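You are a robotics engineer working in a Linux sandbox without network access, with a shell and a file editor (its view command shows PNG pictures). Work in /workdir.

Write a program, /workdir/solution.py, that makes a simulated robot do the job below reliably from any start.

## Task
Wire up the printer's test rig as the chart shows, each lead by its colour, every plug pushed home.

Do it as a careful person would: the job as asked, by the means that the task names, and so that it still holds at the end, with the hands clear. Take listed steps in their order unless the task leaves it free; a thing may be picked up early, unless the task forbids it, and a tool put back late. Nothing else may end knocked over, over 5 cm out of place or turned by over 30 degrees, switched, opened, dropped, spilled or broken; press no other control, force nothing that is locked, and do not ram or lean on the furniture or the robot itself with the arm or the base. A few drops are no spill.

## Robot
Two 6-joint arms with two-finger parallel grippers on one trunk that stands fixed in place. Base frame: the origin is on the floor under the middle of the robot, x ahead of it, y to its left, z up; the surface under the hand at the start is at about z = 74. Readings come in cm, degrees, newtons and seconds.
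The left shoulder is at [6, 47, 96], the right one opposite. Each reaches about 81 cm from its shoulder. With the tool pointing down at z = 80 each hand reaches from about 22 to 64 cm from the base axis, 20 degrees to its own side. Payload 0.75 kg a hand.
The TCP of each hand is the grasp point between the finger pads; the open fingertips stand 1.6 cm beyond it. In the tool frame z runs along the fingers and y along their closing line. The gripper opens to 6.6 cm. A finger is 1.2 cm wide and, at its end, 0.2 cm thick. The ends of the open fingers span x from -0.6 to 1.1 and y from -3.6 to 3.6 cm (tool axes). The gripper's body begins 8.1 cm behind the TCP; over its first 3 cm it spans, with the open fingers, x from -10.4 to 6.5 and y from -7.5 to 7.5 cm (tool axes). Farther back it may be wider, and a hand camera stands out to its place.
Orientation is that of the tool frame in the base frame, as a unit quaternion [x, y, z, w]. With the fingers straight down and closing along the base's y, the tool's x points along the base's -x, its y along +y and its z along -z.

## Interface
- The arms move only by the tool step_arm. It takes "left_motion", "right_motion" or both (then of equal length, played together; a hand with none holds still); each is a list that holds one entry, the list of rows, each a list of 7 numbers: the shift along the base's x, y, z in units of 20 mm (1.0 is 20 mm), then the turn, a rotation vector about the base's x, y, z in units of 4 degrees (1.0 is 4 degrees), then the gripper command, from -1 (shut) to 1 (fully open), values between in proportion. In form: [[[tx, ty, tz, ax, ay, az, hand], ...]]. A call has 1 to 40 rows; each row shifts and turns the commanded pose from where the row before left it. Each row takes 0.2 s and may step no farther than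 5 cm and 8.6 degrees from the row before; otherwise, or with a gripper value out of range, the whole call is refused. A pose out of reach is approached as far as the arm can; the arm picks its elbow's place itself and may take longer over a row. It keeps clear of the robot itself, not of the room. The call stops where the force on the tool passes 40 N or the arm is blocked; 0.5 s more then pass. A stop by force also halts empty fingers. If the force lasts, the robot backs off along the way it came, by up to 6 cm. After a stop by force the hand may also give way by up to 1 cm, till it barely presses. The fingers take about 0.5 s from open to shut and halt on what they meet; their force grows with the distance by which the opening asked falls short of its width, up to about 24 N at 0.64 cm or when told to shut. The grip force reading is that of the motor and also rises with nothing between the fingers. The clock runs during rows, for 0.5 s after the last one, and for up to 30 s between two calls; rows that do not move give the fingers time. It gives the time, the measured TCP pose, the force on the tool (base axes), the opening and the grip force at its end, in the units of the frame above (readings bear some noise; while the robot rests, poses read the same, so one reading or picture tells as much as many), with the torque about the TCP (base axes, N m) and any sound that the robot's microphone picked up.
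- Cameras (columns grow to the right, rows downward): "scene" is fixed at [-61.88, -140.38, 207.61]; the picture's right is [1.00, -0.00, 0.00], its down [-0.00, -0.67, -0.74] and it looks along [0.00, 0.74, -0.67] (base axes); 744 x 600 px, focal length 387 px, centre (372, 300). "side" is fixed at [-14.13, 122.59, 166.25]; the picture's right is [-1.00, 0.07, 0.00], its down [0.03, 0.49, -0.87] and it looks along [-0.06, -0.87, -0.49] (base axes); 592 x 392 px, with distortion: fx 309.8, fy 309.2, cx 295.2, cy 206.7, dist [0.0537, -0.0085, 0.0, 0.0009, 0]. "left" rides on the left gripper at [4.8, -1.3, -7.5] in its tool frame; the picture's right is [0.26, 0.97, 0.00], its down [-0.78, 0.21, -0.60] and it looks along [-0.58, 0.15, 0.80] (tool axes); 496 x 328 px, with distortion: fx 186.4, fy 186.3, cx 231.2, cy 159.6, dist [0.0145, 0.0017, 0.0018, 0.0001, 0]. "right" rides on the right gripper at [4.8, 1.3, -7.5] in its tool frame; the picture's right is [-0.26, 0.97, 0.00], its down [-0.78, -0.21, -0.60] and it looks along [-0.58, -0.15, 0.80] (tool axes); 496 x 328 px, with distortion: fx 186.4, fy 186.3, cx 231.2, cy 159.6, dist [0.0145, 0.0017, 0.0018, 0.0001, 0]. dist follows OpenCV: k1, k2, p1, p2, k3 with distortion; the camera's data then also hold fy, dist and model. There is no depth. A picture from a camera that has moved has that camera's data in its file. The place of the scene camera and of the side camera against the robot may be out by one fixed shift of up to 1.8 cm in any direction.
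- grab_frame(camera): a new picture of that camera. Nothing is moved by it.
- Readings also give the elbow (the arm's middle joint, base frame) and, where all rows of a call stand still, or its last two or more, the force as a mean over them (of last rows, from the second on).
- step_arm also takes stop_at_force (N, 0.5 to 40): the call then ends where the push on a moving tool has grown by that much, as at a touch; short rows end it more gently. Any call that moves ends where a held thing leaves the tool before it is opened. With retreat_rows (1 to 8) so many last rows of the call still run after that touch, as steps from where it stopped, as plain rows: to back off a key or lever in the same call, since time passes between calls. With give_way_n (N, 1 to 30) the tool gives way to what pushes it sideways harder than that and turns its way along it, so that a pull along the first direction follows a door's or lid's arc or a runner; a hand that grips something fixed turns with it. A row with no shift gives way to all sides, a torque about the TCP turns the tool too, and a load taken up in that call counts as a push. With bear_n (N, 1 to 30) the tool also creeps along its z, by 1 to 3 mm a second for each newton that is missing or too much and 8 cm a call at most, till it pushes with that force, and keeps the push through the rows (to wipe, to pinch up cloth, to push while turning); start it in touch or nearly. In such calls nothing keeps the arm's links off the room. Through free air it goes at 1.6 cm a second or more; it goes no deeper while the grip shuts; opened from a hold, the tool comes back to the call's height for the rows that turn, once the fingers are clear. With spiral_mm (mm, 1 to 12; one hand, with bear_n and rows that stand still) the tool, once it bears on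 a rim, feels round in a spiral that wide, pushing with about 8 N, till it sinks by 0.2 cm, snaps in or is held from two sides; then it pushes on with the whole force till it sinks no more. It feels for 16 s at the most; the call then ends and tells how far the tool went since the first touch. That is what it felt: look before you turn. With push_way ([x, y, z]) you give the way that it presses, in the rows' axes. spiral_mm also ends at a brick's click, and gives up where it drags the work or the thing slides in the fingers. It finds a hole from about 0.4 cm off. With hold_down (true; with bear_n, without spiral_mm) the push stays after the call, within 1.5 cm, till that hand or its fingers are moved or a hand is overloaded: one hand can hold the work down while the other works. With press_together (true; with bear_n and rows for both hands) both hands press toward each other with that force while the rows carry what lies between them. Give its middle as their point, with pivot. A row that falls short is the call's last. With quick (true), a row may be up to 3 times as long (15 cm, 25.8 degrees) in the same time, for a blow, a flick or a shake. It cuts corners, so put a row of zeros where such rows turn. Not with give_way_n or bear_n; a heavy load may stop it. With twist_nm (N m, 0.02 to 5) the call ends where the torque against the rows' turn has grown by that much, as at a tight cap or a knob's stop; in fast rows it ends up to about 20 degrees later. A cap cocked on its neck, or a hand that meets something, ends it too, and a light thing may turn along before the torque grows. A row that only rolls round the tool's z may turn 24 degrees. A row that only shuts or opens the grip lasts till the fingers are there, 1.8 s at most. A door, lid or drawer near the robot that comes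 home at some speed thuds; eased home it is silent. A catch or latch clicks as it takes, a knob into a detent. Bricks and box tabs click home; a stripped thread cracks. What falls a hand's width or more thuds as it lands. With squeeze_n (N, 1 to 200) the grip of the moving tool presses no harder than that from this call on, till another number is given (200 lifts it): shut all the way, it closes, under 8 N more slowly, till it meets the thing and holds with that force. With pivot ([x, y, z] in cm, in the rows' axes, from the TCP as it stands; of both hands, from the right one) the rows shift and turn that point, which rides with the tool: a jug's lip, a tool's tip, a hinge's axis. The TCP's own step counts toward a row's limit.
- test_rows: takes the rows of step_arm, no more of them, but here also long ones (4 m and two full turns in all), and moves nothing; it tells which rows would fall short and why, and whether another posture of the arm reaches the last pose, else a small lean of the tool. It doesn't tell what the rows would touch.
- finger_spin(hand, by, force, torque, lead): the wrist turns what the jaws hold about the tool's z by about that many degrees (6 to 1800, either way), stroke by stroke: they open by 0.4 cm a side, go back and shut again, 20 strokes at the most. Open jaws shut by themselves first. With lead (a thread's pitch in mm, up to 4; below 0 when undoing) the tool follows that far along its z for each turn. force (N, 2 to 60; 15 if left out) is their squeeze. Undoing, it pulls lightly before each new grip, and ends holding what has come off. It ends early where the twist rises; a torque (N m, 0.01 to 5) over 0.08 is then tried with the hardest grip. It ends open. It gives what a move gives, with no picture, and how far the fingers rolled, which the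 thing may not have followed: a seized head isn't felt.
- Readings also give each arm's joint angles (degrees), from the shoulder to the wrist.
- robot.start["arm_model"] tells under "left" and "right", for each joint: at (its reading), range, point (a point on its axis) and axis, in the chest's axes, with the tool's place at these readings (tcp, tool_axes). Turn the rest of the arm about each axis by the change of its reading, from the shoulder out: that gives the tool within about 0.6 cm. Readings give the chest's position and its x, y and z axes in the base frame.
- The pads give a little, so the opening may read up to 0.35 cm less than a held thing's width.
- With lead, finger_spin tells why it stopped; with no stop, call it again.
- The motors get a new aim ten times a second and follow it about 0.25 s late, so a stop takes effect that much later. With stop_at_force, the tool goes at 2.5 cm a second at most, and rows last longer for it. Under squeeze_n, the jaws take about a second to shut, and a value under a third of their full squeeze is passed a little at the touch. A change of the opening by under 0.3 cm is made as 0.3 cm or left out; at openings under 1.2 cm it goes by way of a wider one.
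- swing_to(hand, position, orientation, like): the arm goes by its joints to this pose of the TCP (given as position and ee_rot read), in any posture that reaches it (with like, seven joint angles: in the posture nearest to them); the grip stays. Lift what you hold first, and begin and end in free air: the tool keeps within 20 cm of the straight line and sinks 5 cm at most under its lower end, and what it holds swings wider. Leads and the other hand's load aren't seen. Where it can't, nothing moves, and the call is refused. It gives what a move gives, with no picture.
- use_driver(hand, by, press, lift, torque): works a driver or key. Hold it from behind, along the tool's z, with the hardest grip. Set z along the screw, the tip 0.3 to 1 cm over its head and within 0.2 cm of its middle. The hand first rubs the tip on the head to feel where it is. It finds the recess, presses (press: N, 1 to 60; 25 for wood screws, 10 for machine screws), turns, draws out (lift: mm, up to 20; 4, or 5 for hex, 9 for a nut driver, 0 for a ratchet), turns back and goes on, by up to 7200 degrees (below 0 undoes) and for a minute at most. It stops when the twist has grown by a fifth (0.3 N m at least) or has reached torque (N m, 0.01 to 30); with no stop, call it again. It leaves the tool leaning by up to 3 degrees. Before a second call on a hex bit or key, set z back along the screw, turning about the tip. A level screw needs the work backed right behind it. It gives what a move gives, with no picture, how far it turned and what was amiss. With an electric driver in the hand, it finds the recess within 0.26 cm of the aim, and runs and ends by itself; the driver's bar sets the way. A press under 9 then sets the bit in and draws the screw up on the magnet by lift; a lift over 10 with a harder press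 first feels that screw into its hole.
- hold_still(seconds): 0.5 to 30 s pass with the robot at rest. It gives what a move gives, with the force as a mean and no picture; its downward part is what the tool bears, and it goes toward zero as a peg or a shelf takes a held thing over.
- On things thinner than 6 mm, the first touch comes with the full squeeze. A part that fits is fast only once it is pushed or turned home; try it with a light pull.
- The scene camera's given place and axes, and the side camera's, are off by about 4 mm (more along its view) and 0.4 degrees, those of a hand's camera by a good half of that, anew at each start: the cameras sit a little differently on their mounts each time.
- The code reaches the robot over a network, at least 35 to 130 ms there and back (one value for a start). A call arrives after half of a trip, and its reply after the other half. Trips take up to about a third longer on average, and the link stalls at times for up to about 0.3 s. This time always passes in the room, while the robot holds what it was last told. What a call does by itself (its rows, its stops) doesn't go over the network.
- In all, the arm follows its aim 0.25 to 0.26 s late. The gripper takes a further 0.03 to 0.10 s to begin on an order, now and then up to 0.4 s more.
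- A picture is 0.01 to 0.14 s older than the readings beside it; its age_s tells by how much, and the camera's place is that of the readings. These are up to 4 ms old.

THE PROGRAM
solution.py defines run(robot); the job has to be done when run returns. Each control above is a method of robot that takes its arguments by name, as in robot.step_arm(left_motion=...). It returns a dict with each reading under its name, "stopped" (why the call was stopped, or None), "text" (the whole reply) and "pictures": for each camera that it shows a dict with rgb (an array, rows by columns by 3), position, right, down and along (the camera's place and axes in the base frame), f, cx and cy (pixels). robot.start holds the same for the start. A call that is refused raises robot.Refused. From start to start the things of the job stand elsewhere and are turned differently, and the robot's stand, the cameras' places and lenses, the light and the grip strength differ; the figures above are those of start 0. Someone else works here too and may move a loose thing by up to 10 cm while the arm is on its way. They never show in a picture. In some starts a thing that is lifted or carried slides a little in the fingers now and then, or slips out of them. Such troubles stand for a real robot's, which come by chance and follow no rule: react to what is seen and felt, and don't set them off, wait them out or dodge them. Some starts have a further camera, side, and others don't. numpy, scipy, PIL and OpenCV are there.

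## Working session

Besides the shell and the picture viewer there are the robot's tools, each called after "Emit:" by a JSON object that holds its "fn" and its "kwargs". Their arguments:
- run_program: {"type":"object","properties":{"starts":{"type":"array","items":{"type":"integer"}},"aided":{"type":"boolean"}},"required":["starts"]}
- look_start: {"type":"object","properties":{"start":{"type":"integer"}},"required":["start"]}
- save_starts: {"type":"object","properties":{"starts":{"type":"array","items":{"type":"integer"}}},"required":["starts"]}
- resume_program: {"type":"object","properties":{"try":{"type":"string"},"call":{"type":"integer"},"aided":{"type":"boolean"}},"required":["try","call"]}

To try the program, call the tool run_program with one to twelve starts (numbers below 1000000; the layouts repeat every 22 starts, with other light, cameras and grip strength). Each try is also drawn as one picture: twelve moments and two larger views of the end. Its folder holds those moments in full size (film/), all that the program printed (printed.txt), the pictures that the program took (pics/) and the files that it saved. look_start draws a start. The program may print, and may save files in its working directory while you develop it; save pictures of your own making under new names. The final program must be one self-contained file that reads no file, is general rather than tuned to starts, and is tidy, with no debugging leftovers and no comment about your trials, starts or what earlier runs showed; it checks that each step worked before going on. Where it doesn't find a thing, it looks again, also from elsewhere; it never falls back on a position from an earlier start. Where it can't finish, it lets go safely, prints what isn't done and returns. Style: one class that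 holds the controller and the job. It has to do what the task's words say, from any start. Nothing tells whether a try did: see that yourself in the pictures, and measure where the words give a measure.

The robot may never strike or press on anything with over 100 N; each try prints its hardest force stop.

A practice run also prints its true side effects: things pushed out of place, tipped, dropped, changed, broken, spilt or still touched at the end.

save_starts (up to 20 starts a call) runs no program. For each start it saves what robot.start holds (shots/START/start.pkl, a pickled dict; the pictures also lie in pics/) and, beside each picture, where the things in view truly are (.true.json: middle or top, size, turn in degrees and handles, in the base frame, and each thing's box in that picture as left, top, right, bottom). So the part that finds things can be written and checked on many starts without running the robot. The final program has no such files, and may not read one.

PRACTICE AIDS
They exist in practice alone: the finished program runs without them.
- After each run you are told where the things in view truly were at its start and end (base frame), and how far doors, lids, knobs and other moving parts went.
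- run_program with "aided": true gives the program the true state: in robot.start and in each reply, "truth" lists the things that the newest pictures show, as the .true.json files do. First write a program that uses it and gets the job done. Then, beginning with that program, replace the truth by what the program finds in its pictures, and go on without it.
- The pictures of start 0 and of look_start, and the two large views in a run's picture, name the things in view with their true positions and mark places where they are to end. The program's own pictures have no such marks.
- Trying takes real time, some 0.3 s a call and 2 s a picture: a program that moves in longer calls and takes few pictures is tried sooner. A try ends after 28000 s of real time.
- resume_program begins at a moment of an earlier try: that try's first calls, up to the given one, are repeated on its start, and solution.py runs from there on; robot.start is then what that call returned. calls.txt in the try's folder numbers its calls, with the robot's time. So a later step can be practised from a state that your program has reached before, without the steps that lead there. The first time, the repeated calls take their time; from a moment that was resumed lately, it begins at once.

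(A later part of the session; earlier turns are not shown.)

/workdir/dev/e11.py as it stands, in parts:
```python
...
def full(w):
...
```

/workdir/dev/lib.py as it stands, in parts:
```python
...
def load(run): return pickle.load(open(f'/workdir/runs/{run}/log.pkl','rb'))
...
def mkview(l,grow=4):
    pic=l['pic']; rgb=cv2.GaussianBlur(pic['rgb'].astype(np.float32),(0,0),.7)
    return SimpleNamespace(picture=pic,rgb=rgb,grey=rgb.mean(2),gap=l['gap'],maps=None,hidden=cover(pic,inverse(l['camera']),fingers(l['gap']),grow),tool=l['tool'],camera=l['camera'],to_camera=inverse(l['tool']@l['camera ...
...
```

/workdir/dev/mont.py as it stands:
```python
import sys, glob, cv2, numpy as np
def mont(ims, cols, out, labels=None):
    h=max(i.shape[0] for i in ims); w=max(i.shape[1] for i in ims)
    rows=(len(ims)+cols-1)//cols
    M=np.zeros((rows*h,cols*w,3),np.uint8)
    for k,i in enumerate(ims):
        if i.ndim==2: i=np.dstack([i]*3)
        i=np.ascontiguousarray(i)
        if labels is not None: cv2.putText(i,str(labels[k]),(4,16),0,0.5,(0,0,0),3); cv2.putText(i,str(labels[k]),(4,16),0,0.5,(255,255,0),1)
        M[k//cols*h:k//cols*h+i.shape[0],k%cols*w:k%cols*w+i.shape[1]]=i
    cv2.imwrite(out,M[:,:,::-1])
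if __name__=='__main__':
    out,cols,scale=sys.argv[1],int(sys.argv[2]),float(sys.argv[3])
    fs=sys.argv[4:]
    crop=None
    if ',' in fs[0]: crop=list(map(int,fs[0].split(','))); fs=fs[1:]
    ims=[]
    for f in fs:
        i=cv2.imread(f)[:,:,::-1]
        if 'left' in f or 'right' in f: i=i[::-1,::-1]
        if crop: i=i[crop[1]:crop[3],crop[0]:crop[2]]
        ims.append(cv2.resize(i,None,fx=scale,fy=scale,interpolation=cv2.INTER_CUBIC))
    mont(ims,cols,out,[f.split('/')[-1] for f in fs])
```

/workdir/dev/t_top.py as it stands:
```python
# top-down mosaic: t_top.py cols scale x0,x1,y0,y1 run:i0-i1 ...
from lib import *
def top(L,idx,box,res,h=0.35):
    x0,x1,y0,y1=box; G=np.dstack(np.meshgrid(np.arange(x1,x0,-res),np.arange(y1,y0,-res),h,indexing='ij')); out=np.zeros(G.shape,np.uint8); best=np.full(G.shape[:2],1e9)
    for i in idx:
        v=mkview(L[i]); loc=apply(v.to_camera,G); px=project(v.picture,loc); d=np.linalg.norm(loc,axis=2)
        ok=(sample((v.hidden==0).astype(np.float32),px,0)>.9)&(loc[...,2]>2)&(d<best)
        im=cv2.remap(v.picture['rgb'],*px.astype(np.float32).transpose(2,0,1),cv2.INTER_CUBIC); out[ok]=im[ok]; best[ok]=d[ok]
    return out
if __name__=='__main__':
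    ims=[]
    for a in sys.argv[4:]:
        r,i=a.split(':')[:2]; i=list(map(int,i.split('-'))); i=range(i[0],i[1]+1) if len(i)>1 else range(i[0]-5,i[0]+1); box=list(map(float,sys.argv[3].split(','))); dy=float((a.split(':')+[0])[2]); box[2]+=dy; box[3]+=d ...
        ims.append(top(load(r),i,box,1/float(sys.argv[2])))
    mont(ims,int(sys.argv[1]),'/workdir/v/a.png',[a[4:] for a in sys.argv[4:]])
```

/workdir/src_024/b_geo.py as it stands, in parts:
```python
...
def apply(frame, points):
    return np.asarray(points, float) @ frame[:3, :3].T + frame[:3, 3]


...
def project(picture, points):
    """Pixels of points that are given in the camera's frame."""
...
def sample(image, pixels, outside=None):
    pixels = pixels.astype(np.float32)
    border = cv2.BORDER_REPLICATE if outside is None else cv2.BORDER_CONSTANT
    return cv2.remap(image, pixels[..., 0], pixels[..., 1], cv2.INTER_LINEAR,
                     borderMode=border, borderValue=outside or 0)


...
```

```bash
cd /workdir/dev; cat > t_end.py <<'E'
from lib import *
ims=[];nm=[]
for r in sys.argv[1:]:
    L=load(r)
    for i in (-9,-6,-2): ims.append(np.ascontiguousarray(L[i]['pic']['rgb'][::-1,::-1])); nm.append(f'{r[4:]} {i}')
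mont(ims,3,'/workdir/v/a.png',nm)
E
python3 t_end.py 024_start79; tail -45 ../runs/024_start79/printed.txt | grep fit | cut -c1-140; cat job.sh; awk '/S \[85\]/,/S \[97\]/' ../runs/024_start58/printed.txt | grep -v "lead F" | cut -c1-175
```

```text
       fit yellow 0.98 52 tw [-0.04 -0.01 -0.    0.29 -0.92 -0.32] at [-4.28 -8.39  3.44] ypr [-0.5 -1.   0.4]
       fit yellow 1.00 54 tw [-0.04 -0.   -0.    0.32 -1.1  -0.22] at [-3.48 -8.41  3.41] ypr [ 0.1 -0.4  0.4]
       fit yellow 1.00 62 tw [ 0.06 -0.03 -0.    0.38  0.66 -0.15] at [ -1.19 -30.03   3.4 ] ypr [-0.2  0.7  0.4]
       fit red 1.00 62 tw [ 0.04 -0.03  0.    0.52  0.47 -0.33] at [ -1.21 -23.03   3.4 ] ypr [-0.3  0.5  0.5]
       fit green 1.00 65 tw [ 0.03 -0.02 -0.    0.24  0.49  0.01] at [ -1.22 -16.02   3.4 ] ypr [0.  0.5 0.2]
       fit yellow 0.95 59 tw [ 0.05 -0.04  0.    0.45  0.91  0.08] at [-1.2  -8.54  3.4 ] ypr [0.1 0.9 0.4]
       fit red 1.00 58 tw [ 0.02 -0.03  0.    0.15  0.15 -0.72] at [-1.23 -5.13  3.4 ] ypr [-0.7  0.1  0.1]
       fit green 0.86 43 tw [ 0.01 -0.03  0.   -0.06  0.69  0.43] at [-1.24 -1.73  3.4 ] ypr [ 0.4  0.7 -0.1]
       fit blue 1.00 59 tw [ 0.04  0.04 -0.   -0.18  0.68  0.05] at [-1.21  5.14  3.4 ] ypr [ 0.   0.7 -0.2]
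       fit black 0.90 52 tw [ 0.04  0.    0.    0.04 -0.09  0.4 ] at [-1.21  8.5   3.4 ] ypr [ 0.4 -0.1  0. ]
       fit blue 1.00 58 tw [ 0.04  0.05  0.   -0.18  0.06  0.13] at [-1.21 18.05  3.4 ] ypr [ 0.1  0.1 -0.2]
       fit black 1.00 61 tw [ 0.04 -0.02  0.01 -0.19 -0.2   0.96] at [-1.21 27.98  3.41] ypr [ 1.  -0.2 -0.2]
#!/bin/bash
# job.sh run idx : print the log of the job after survey idx
awk -v n="[$2]" '/^S \[/{on=($2==n)} on' /workdir/runs/$1/printed.txt | sed 's/  */ /g; s/FNone //' | cut -c1-170
S [85] call 262 t 335 blu(-10,23,29)89 blu(-8,19,29)89 yel(-6,5,11)91 bla(-14,4,2)85 bla(-13,1,14)88 yel(-13,-11,-43)84
J yel(-13,-11,-43)>FAN
     [86] hover r rig 0.97 61 [ 0.01 -0.02 -0.   -0.04 -0.02 -0.02]
       fit yellow 0.89 58 tw [ 0.04 -0.01 -0.03  4.12  3.85  0.34] at [-13.13 -11.15   0.56] ypr [-43.    6.2   0.5]
       fit yellow 0.92 58 tw [ 0.03 -0.    0.02  6.58  6.64  0.49] at [-13.14 -11.15   0.61] ypr [-42.8   9.9   0.4]
       fit yellow 0.89 58 tw [ 0.03 -0.02 -0.02  3.82  3.52  0.11] at [-13.13 -11.15   0.56] ypr [-42.9   6.4   0.6]
       fit yellow 0.92 58 tw [ 0.02 -0.01  0.02  6.24  6.13  0.18] at [-13.14 -11.15   0.61] ypr [-42.8  10.    0.5]
P r20 skew0.3
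         pick_up FNone err [ 0.13 -0.05  0.07] [ 0.  -0.1 -0.4] f [1.5, 1.7, 2.9] g 3.19 
     [87] pick_up r rig 0.97 48 [ 0.02  0.02 -0.02  0.03  0.03  0.07]
       fit yellow 0.88 61 tw [0.02 0.02 0.03 0.63 0.32 0.04] at [-13.11 -11.14   0.6 ] ypr [-42.9   6.9   0.8]
         settle FNone err [-0.07  0.05 -0.08] [-0.1  0.1  0.2] f [1.3, 0.6, 1.8] g 2.41 
         settle FNone err [-0.06 -0.18 -0.02] [-0.5  0.1 -0. ] f [-2.8, -5.3, 3.0] g 2.41 
       gap 0.0 1.51
         plug_in FNone err [ 0.15 -0.02  0.02] [-0.2  0.2 -0. ] f [-7.4, -5.0, 1.4] g 1.48 tip [-1.55 -0.03 -0.02]
     [88] check_held r rig 0.85 30 [ 0.01  0.   -0.03  0.15 -0.03 -0.07]
       fit yellow 1.00 49 tw [ 0.21  0.02  0.21 -1.29 -4.65 -0.71] at [ -3.83 -30.01   3.57] ypr [-0.8 -4.5 -1.3]
         plug_in FNone err [ 0.19 -0.11  0.05] [ 0.  -0.1 -0.4] f [-7.9, -5.9, 2.8] g 1.48 tip [-0.9  -0.13  0.02]
     [89] check_held r rig 0.93 29 [-0.01 -0.01  0.01 -0.02  0.    0.07]
       fit yellow 1.00 53 tw [ 0.2   0.02  0.21 -0.72 -5.67 -0.52] at [ -3.44 -30.12   3.44] ypr [-0.1 -1.1  0.6]
         plug_in FNone err [-0.17  0.07 -0.03] [0.2 0.3 0.1] f [-7.8, -5.2, 2.3] g 1.48 tip [-0.82  0.08 -0.07]
         plug_in FNone err [0.02 0.06 0.1 ] [-0.1  0.   0.1] f [-8.2, -5.1, 1.9] g 1.48 tip [-0.28  0.06  0.07]
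         slide F1 err [-0.18 -0.   -0.09] [-0.1 -0.1  0.2] f [-9.6, -6.2, 1.1] g 1.48 tip [ 0.12  0.01 -0.12]
         slide F5 err [-0.08 -0.04 -0.04] [-0.1  0.2  0.3] f [-12.5, -4.1, 2.2] g 1.48 tip [ 0.34 -0.02 -0.17]
         slide F9 err [-0.05 -0.01  0.01] [-0.  -0.1 -0.2] f [-16.4, -1.1, 3.9] g 1.48 tip [ 0.59 -0.04 -0.16]
         slide F13 err [-0.25  0.01 -0.  ] [-0.2  0.2  0.5] f [-24.0, -3.9, 3.4] g 1.48 tip [ 0.64 -0.01 -0.17]
         slide F17 err [-0.18  0.01  0.05] [-0.1  0.   0.1] f [-26.2, -2.1, 2.3] g 1.48 tip [ 0.76 -0.   -0.17]
         slide F21 err [-0.23 -0.01  0.05] [-0.   0.3 -0. ] f [-35.4, -5.3, 3.8] g 1.48 tip [ 0.83 -0.02 -0.19]
         slide F25 err [-0.24  0.01  0.06] [-0.1  0.3  0.2] f [-35.6, -4.4, 3.7] g 1.48 tip [ 0.88  0.   -0.19]
         slide F0 err [-0.04 -0.02  0.06] [ 0.1 -0.1  0.1] f [1.8, 0.8, -3.8] g 1.48 tip [ 0.83 -0.02 -0.12]
         slide F-2 err [ 0.28 -0.01  0.03] [ 0.3 -0.6  0.1] f [15.2, 8.6, -7.0] g 1.48 tip [ 0.82 -0.02 -0.06]
         slide F-4 err [-0.06  0.03  0.07] [0.2 0.  0.2] f [-4.4, -5.8, 1.7] g 1.48 tip [ 0.46  0.02 -0.04]
         slide F-6 err [-1.33  1.08 -0.36] [-0.1  1.1  1.3] f [-4.5, -3.2, 1.3] g 1.48 tip [-1.19  1.17 -0.51]
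         draw_out F0.0 err [ 0.01 -0.12  0.01] [ 0.2 -0.1  0.2] f [4.8, 3.2, -3.5] g 1.48 
P miss25
         plug_in FNone err [ 0.02 -0.03 -0.03] [ 0.1 -0.2  0.2] f [-7.3, -5.6, 1.4] g 1.48 tip [-1.67 -0.01 -0.09]
     [90] check_held r rig 0.87 25 [-0.02  0.   -0.01 -0.01  0.03  0.05]
       fit yellow 0.96 49 tw [ 0.2  -0.    0.17 -0.95 -4.77 -1.44] at [ -4.2  -30.04   3.25] ypr [-0.7  0.7 -0.1]
         plug_in FNone err [ 0.09 -0.02  0.09] [ 0.  -0.2  0.2] f [-6.9, -5.7, 2.3] g 1.48 tip [-1.01 -0.01  0.02]
     [91] check_held r rig 0.91 28 [ 0.02 -0.01  0.01 -0.   -0.01 -0.03]
       fit yellow 0.98 50 tw [ 0.18  0.01  0.18 -0.78 -4.38 -1.18] at [ -3.5  -30.03   3.43] ypr [0.5 0.2 0.1]
         plug_in FNone err [-0.06 -0.1   0.01] [-0.1  0.1 -0.1] f [-8.5, -5.2, 1.7] g 1.48 tip [-0.71 -0.11 -0.08]
         plug_in FNone err [-0.04  0.12 -0.02] [-0.   0.1 -0.2] f [-8.2, -4.4, 1.3] g 1.48 tip [-0.34  0.1  -0.11]
         slide F1 err [-0.07 -0.01 -0.04] [-0.1  0.3 -0. ] f [-7.0, -2.1, 1.3] g 1.48 tip [ 0.22 -0.01 -0.14]
         slide F5 err [ 0.06 -0.04  0.01] [0.1 0.1 0.2] f [-8.8, -0.9, 3.3] g 1.48 tip [ 0.58 -0.03 -0.13]
         slide F9 err [-0.2   0.02 -0.01] [-0.1  0.5 -0. ] f [-24.4, -8.2, 7.0] g 1.48 tip [ 0.67 -0.01 -0.16]
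         slide F13 err [-0.2  -0.01  0.04] [-0.1  0.5 -0. ] f [-24.8, -3.4, 6.1] g 1.48 tip [ 0.76 -0.02 -0.14]
         slide F17 err [-0.22  0.01  0.02] [ 0.   0.3 -0.1] f [-29.0, -4.7, 4.6] g 1.48 tip [ 0.83 -0.01 -0.18]
      !! ['stopped in row 6 (right hand): the force on the tool passed its limit at 40 N (the readings are from after the stop); the commanded pose is now the measured one']
         slide F21 err [-0.27 -0.01  0.11] [-0.1  0.6  0.3] f [-3.1, -3.4, 3.4] g 1.48 tip [ 0.85 -0.01 -0.15]
      !! ['heard: snap']
         slide F25 err [ 0.23 -0.04  0.1 ] [ 0.2 -0.2 -0.1] f [-28.0, 0.5, 2.0] g 1.48 tip [ 1.38 -0.05 -0.08]
         slide F28 err [ 0.09 -0.   -0.01] [ 0.2 -0.2 -0.1] f [-31.9, -2.0, 4.3] g 1.48 tip [ 1.39 -0.05 -0.08]
         slide F0 err [ 0.05 -0.    0.04] [ 0.1 -0.1  0.1] f [-4.8, -3.5, 5.6] g 1.48 tip [ 1.35 -0.04 -0.04]
P IN25
       gap 2.4 2.38
         let_go F0.0 err [-0.19  0.09 -0.21] [-0.   0.5  0.2] f [-1.0, 0.1, -5.2] g 2.38 
         let_go F0.0 err [-0.05 -0.14 -0.28] [-0.4  0.3 -0. ] f [7.3, 5.3, -2.2] g 6.61 
     [93] survey r rig 1.00 13 [ 0.    0.03  0.01  0.1  -0.02  0.1 ]
S [97] call 320 t 430 blu(-10,23,28)90 blu(-8,19,28)90 yel(-12,1,87)87 bla(-11,-3,-11)62 bla(-12,-5,-5)47
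```

View /workdir/v/a.png

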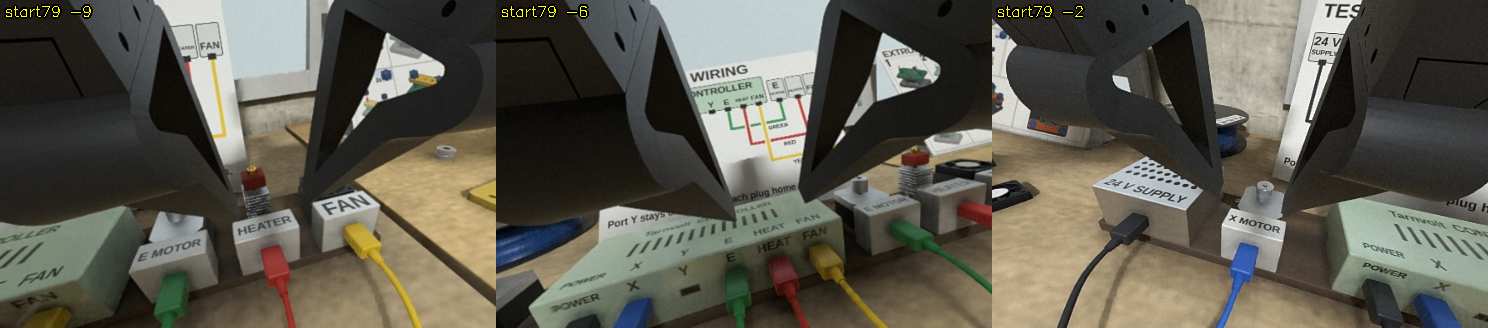

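```bash
cd /workdir/dev; cat > t_chart.py <<'E'
from lib import *
import os
pick={}
for d in sorted(glob.glob('/workdir/runs/01[569]*')+glob.glob('/workdir/runs/024*')):
    if 'END seated 10' in open(d+'/printed.txt').read(): pick[int(d.split('start')[-1])%22]=os.path.basename(d)
ims=[];nm=[]
for k in sorted(pick):
    L=load(pick[k]); z,y=np.meshgrid(np.arange(26,0,-.1),np.arange(22,-22,-.1),indexing='ij')
    best=None
    for i in list(range(-10,0)):
        v=mkview(L[i]); G=np.dstack([22.35+0*y,y,z]); loc=apply(v.to_camera,G); px=project(v.picture,loc); ok=sample((v.hidden==0).astype(np.float32),px,0)>.9
        im=cv2.remap(v.picture['rgb'],*px.astype(np.float32).transpose(2,0,1),cv2.INTER_CUBIC)
        if best is None: best=np.full(y.shape,1e9); out=np.zeros(G.shape,np.uint8)
        d=np.abs(v.eye[1]-0.4*y); ok&=d<best; out[ok]=im[ok]; best[ok]=d[ok]
    ims.append(cv2.resize(out,None,fx=.85,fy=.85)); nm.append(pick[k][4:])
mont(ims,5,'/workdir/v/a.png',nm); print(len(ims))
E
python3 t_chart.py
```

```text
22
```

View /workdir/v/a.png

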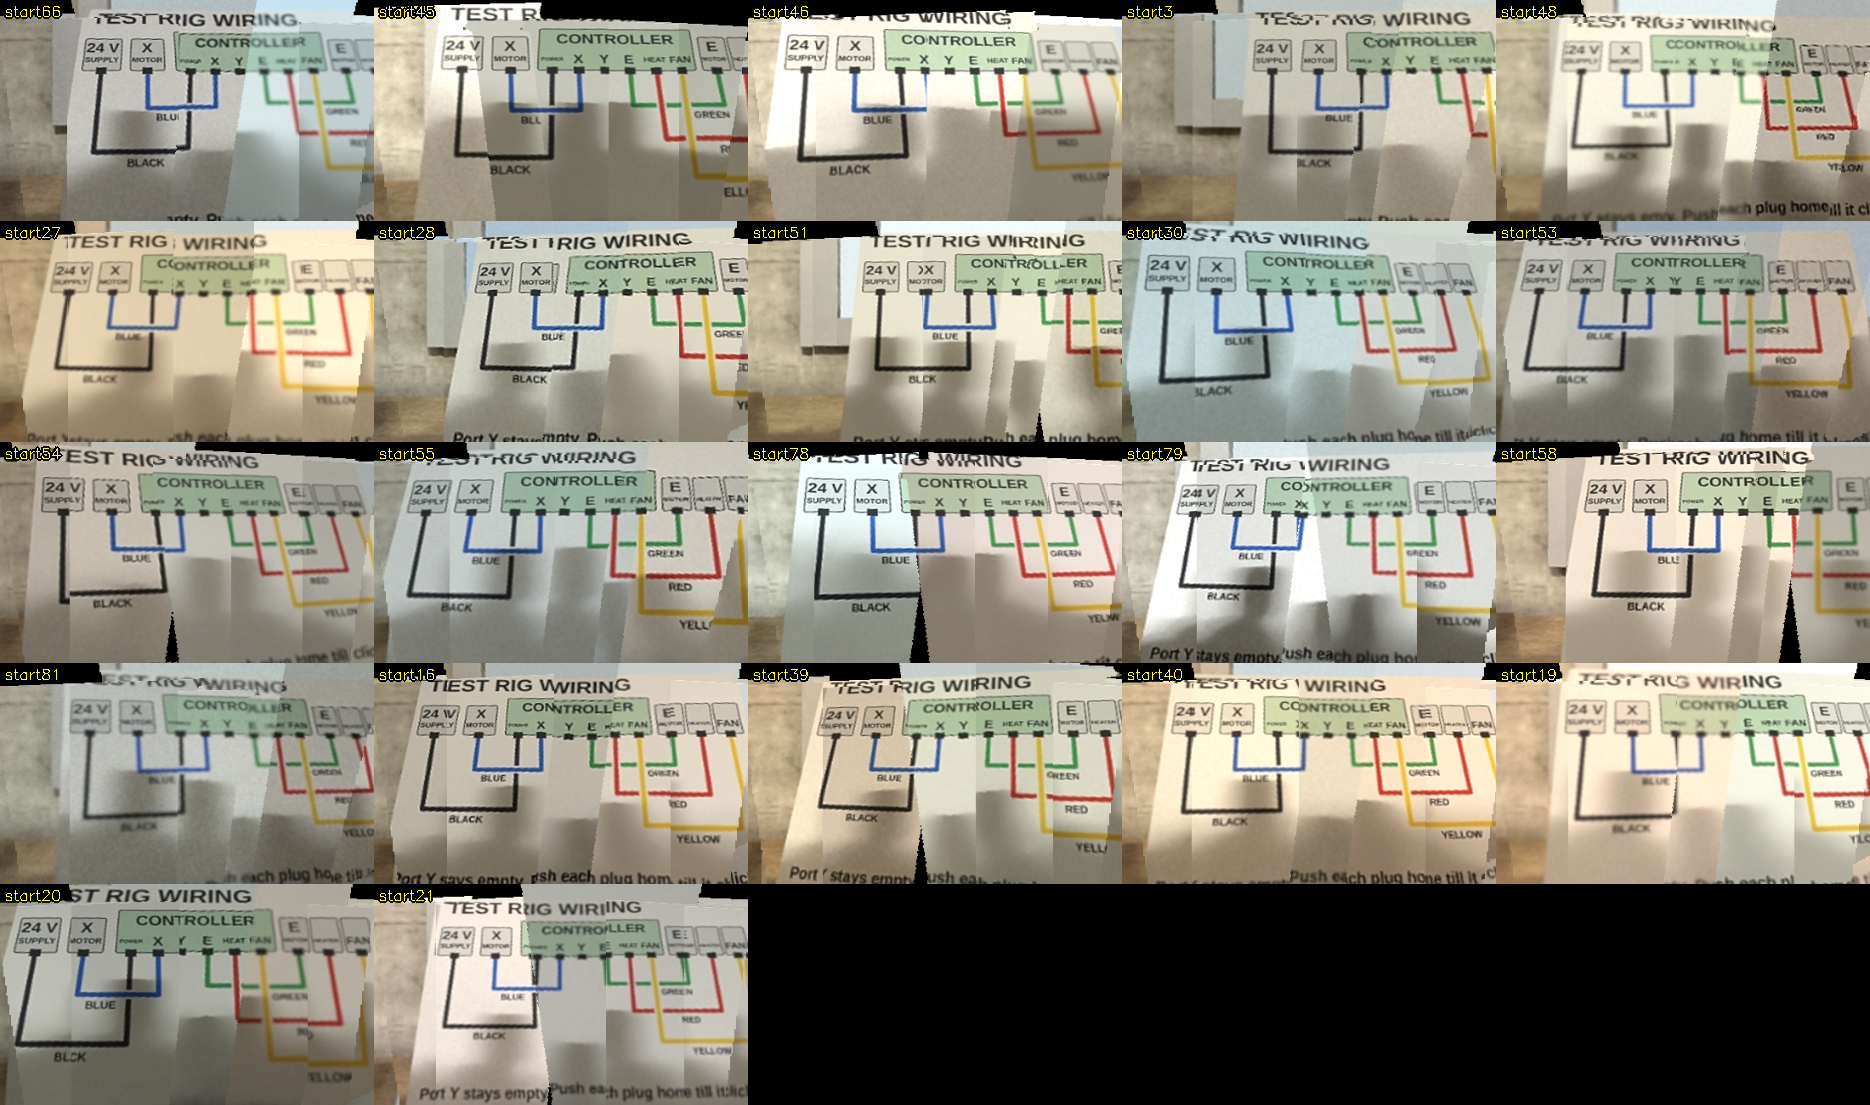

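```bash
cd /workdir/dev; ./job.sh 024_start54 55 | grep -v " fit " | cut -c1-150; ./job.sh 024_start54 105 | cut -c1-150 | head -24; ./job.sh 024_start79 54 | grep -E "slide|P " | cut -c1-130; grep -h -A1 "limit at" ../runs/01[569]*/printed.txt ../runs/02*/printed.txt | grep -v "^--" | sed -E 's/.*limit at ([0-9]+).*/\1/' | awk '{printf "%s %s%s", $1, $2, (NR%2? "":"; ")}'; python3 t_top.py 4 20 -22,0,-26,-2 024_start54:21 024_start54:31 024_start54:55 024_start54:105
```

```text
S [55] call 146 t 175 blu(-15,25,-32)92 blu(-19,20,-35)82 bla(-8,15,-33)86 bla(-10,10,-30)87 yel(-7,2,-16)81 yel(-11,-2,-15)88 gre(-8,-5,18)89 red(-2,
J gre(-7,-9,33)>EMOTOR
 [56] hover r rig 0.97 99 [-0.01 0. 0.01 -0.02 0.01 -0. ]
P r15 len8 h0.44
 pick_up err [-0.14 -0.07 -0.15] [-0.3 0.2 0.4] f [-0.1, 0.3, 3.3] g 3.19 
 [57] pick_up r rig 0.95 66 [-0.01 -0.02 -0.02 0.07 0.07 -0.01]
 settle err [ 0.06 0.01 -0.07] [ 0.1 -0.2 0.3] f [2.4, 0.4, 3.0] g 2.0 
 settle err [-0.01 0. -0.02] [ 0.1 -0.3 0.1] f [1.4, 1.5, 3.1] g 2.0 
 gap 0.0 0.29
P w0.29
L drag(-6,-16,4)
 lead err [-0.12 0.05 -0. ] [ 0.2 0.3 -0. ] f [5.1, 5.4, -5.5] g 0.29 
 lead err [0.05 0.06 0.09] [-0.1 0.1 -0.1] f [5.9, 6.1, -6.1] g 0.29 
 lead err [-0.04 -0.02 -0.05] [-0.1 0.1 0.2] f [0.5, 0.0, 3.5] g 0.29 
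 lay_down err [-0.04 -0.03 0.54] [-0.2 -0.3 -0. ] f [-8.7, -8.4, 16.4] g 0.29 
 !! ['stopped in row 1 (right hand): the force on the tool passed its limit at 40 N (the readings are from after the stop); the commanded pose is now 
 gap 2.4 2.31
 let_go F0.0 err [ 0. 0.11 -0.16] [0.1 0.2 0.1] f [-0.3, -1.1, -4.6] g 2.44 
 let_go F0.0 err [ 0.02 0.13 -0.15] [0.7 0.1 0.2] f [-0.1, -1.2, -4.8] g 6.6 
S [105] call 293 t 368 blu(-15,25,-31)91 blu(-19,20,-35)82 bla(-8,15,-33)86 bla(-10,10,-31)87 yel(-9,3,-25)89 yel(-13,-1,-23)87 gre(-10,-19,-25)77 red
J gre(-10,-19,-25)>EMOTOR
 [106] hover r rig 0.96 104 [ 0.01 -0.02 0. 0. 0.01 -0.03]
 fit green 1.00 58 tw [ 0.03 -0.07 0. 1.78 2.44 -0.5 ] at [-10.41 -18.81 0.6 ] ypr [-25.5 3.3 0.4]
 fit green 1.00 58 tw [-0. 0. 0. 0.45 1.74 -0.28] at [-10.41 -18.81 0.6 ] ypr [-25.5 3.5 0.5]
P r25 h0.37
 pick_up err [0. 0.06 0.03] [ 0.2 -0.3 0.2] f [1.2, 1.5, 3.5] g 3.26 
 [107] pick_up r rig 0.97 80 [ 0.02 -0.01 0.02 -0.08 -0.07 0.05]
 fit green 1.00 62 tw [-0.02 0. 0.02 -0.28 0.53 -0.08] at [-10.43 -18.81 0.62] ypr [-25.6 3.7 -0.1]
 settle err [0.01 0.09 0.03] [-0. -0.1 0.1] f [-4.7, -5.7, 2.9] g 2.44 
 settle err [ 0.01 0.06 -0.07] [-0. -0.1 -0. ] f [-3.9, -2.8, 2.1] g 2.44 
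 !! ['stopped in row 1 (right hand): the force on the tool passed its limit at 40 N (the readings are from after the stop); the commanded pose is now 
 gap 0.0 1.69
 lead err [-0.15 0.01 -0.16] [-0.3 0.1 0.4] f [6.2, 4.6, -5.2] g 0.29 
P w1.69
L drag(-12,-13,-4)
 lead err [-0.22 -0.22 -0.15] [-0.3 0.4 -0.2] f [3.6, 4.4, -5.1] g 0.29 
 lead err [0.2 0.15 0.03] [ 0.2 -0. -0.4] f [-4.3, -5.5, 3.1] g 0.29 
 lay_down err [-0.08 0.08 0.03] [ 0.1 -0.1 0.5] f [1.4, 0.9, 2.5] g 0.29 
 gap 2.4 2.38
 let_go F0.0 err [-0.17 0.13 -0.01] [0.1 0.2 0.1] f [4.9, 5.7, -5.2] g 2.4 
 let_go F0.0 err [-0.1 0.05 0.02] [0.2 0.1 0.1] f [-0.5, -0.1, -5.4] g 6.58 
P r25
 slide F1 err [-0.24 0.03 -0.14] [-0.2 0.5 0.3] f [-12.7, -10.5, 2.9] g 1.48 tip [ 0.05 0.04 -0.25]
 slide F5 err [-0.27 0.12 -0.04] [ 0. 0.5 -0.1] f [-20.6, -13.0, 6.2] g 1.48 tip [ 0.07 0.15 -0.31]
 slide F9 err [-0.28 0.04 0. ] [-0.1 0.6 -0.1] f [-21.0, -6.1, 6.0] g 1.48 tip [ 0.07 0.18 -0.34]
 slide F0 err [-0.09 -0.21 -0.38] [-0.2 0.1 -0.1] f [8.9, 11.0, -5.0] g 1.48 tip [-0.02 -0.03 -0.72]
P miss9
 slide F1 err [-0.2 0.1 0.11] [-0.1 0.4 -0.1] f [-14.0, -13.8, 5.0] g 1.48 tip [ 0.09 0.09 -0.13]
 slide F5 err [-0.27 0.02 0.02] [-0.4 0.5 0.2] f [-21.2, -15.1, 6.3] g 1.48 tip [ 0.11 0.12 -0.13]
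 slide F9 err [-0.28 0.02 0.02] [-0.2 0.5 0.1] f [-24.6, -12.4, 5.3] g 1.48 tip [ 0.12 0.14 -0.13]
 slide F0 err [-0.03 -0.07 0.02] [-0. 0. -0.1] f [5.2, 6.7, -3.6] g 1.48 tip [ 0.09 0.07 -0.11]
P miss9
 slide F1 err [-0.18 0.04 -0.07] [0.2 0.1 0.1] f [-11.3, -10.5, 1.8] g 1.48 tip [0.12 0.06 0.08]
 slide F5 err [ 0.01 -0.07 -0.07] [-0. 0.3 -0.2] f [-12.1, -5.3, 1.8] g 1.48 tip [ 0.42 -0.03 -0.01]
 slide F9 err [ 0.11 0.01 -0. ] [-0.1 0.1 0.3] f [-21.6, -10.2, 2.8] g 1.48 tip [ 0.82 -0.01 -0.01]
 slide F13 err [-0.17 0.01 0.01] [-0.1 0.3 0.2] f [-26.1, -10.9, 2.9] g 1.48 tip [ 0.94 0.01 -0.02]
 slide F17 err [0.13 0. 0.02] [ 0.3 -0. -0.2] f [-27.0, -9.9, 1.5] g 1.48 tip [ 1.37 0.01 -0.04]
 slide F20 err [ 0.07 -0.01 -0. ] [ 0.2 -0. 0.1] f [-27.0, -9.0, 0.8] g 1.48 tip [ 1.37 0.02 -0.04]
 slide F0 err [ 0.05 -0.05 0.01] [-0.1 0.2 -0.4] f [-10.8, -12.2, 3.0] g 1.48 tip [ 1.35 -0.06 -0.05]
P IN17
40 plug_in F0.0; 40 plug_in FNone; 40 L lay(-12,-1,46); 43 carry FNone; 43 S [89]; 46 lay_down FNone; 46 P UNSEATED; 40 lay_down FNone; 40 P UNSEATED; 40 slide F17; 40 slide F17; 40 slide F25; 53 lay_down FNone; 53 S [96]; 40 slide F21; 40 gap 2.4; 40 gap 0.0; 40 slide F21; 
```

View /workdir/v/a.png

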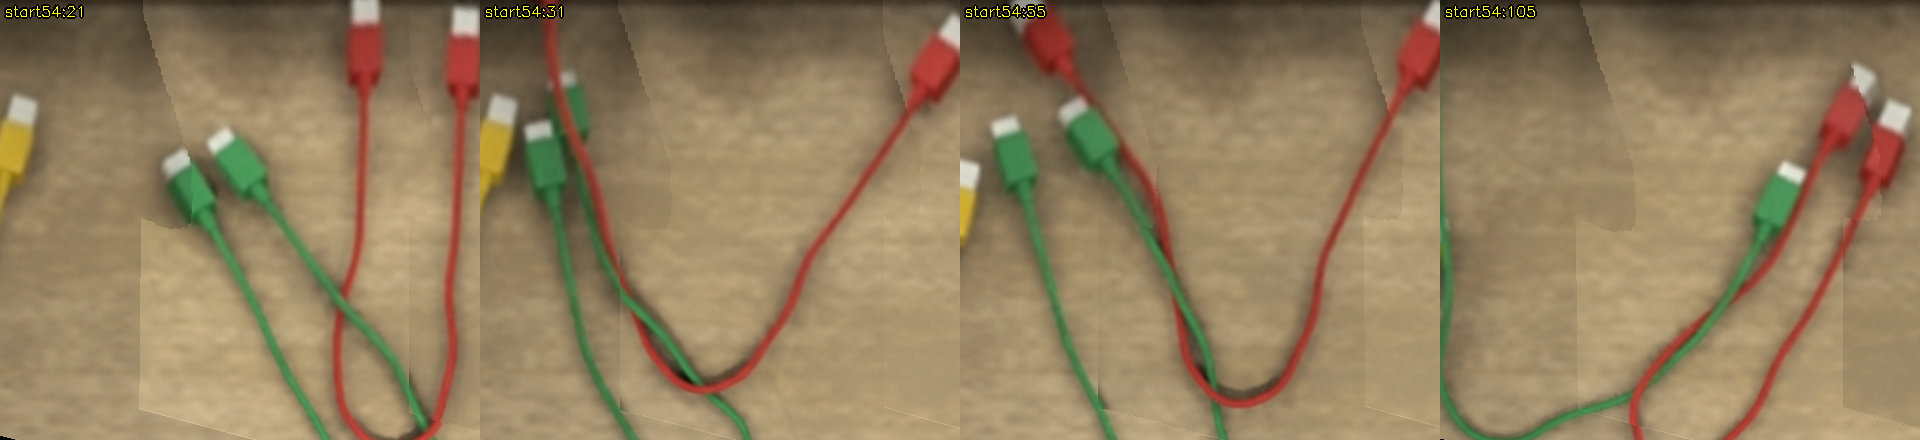

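```bash
cd /workdir; grep -h -A1 " hover " runs/01[569]*/printed.txt runs/024*/printed.txt | grep " fit " | awk '$(NF-4)!=""' | grep -E "at \[ ?-1\.[0-9]+ " | awk '{print $3, $4, $2}' | sort -n | head -8 | tr '\n' ';'; echo; awk 'length>100{print FILENAME":"FNR": "$0}' src/[a-f]*.py
```

```text
0.00 0 yellow;0.15 6 yellow;0.20 8 yellow;0.44 23 green;0.48 14 yellow;0.50 12 yellow;0.54 20 yellow;0.57 33 yellow;
src/d_plug.py:33: MAP = np.dstack(np.meshgrid(np.arange(BENCH_EDGE, 0.1, CELL), np.arange(-50, 50, CELL), 0, indexing='ij'))
src/d_plug.py:105:     return cv2.morphologyEx(others, cv2.MORPH_OPEN, cv2.getStructuringElement(cv2.MORPH_CROSS, (3, 3)))
src/e_plan.py:56:     tool = upright(place) @ moved(tool, (-0.1, 0, -0.48) - np.r_[tips.mean(0)[:2], tips[:, 2].min()])
src/e_plan.py:113:     return clutter(shows, lying(start, np.arctan2(way[1], way[0])), (0, np.hypot(*way) + 1), (-1, 1))
src/e_plan.py:121:         rays = {bend: place @ pose((0, 0, 0), turn('Z', bend)) for bend in np.arange(-0.5, 0.51, 0.1)}
src/e_trace.py:48:             if interruption(photo, paths[lower], i) > 1.5 * interruption(photo, paths[upper], k) + 0.2]
src/f_cls.py:69:                 spare = min(spare, 10 * (apply(tool, (0, 0, -9.5))[0] - 1.9 * abs(tool[0, 1]) - TRUNK))
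src/f_cls.py:134:                 arm.aim = moved(arm.aim, 0.7 * forward(arm.model, now)[1] @ (now + arm.slack - wanted))
```

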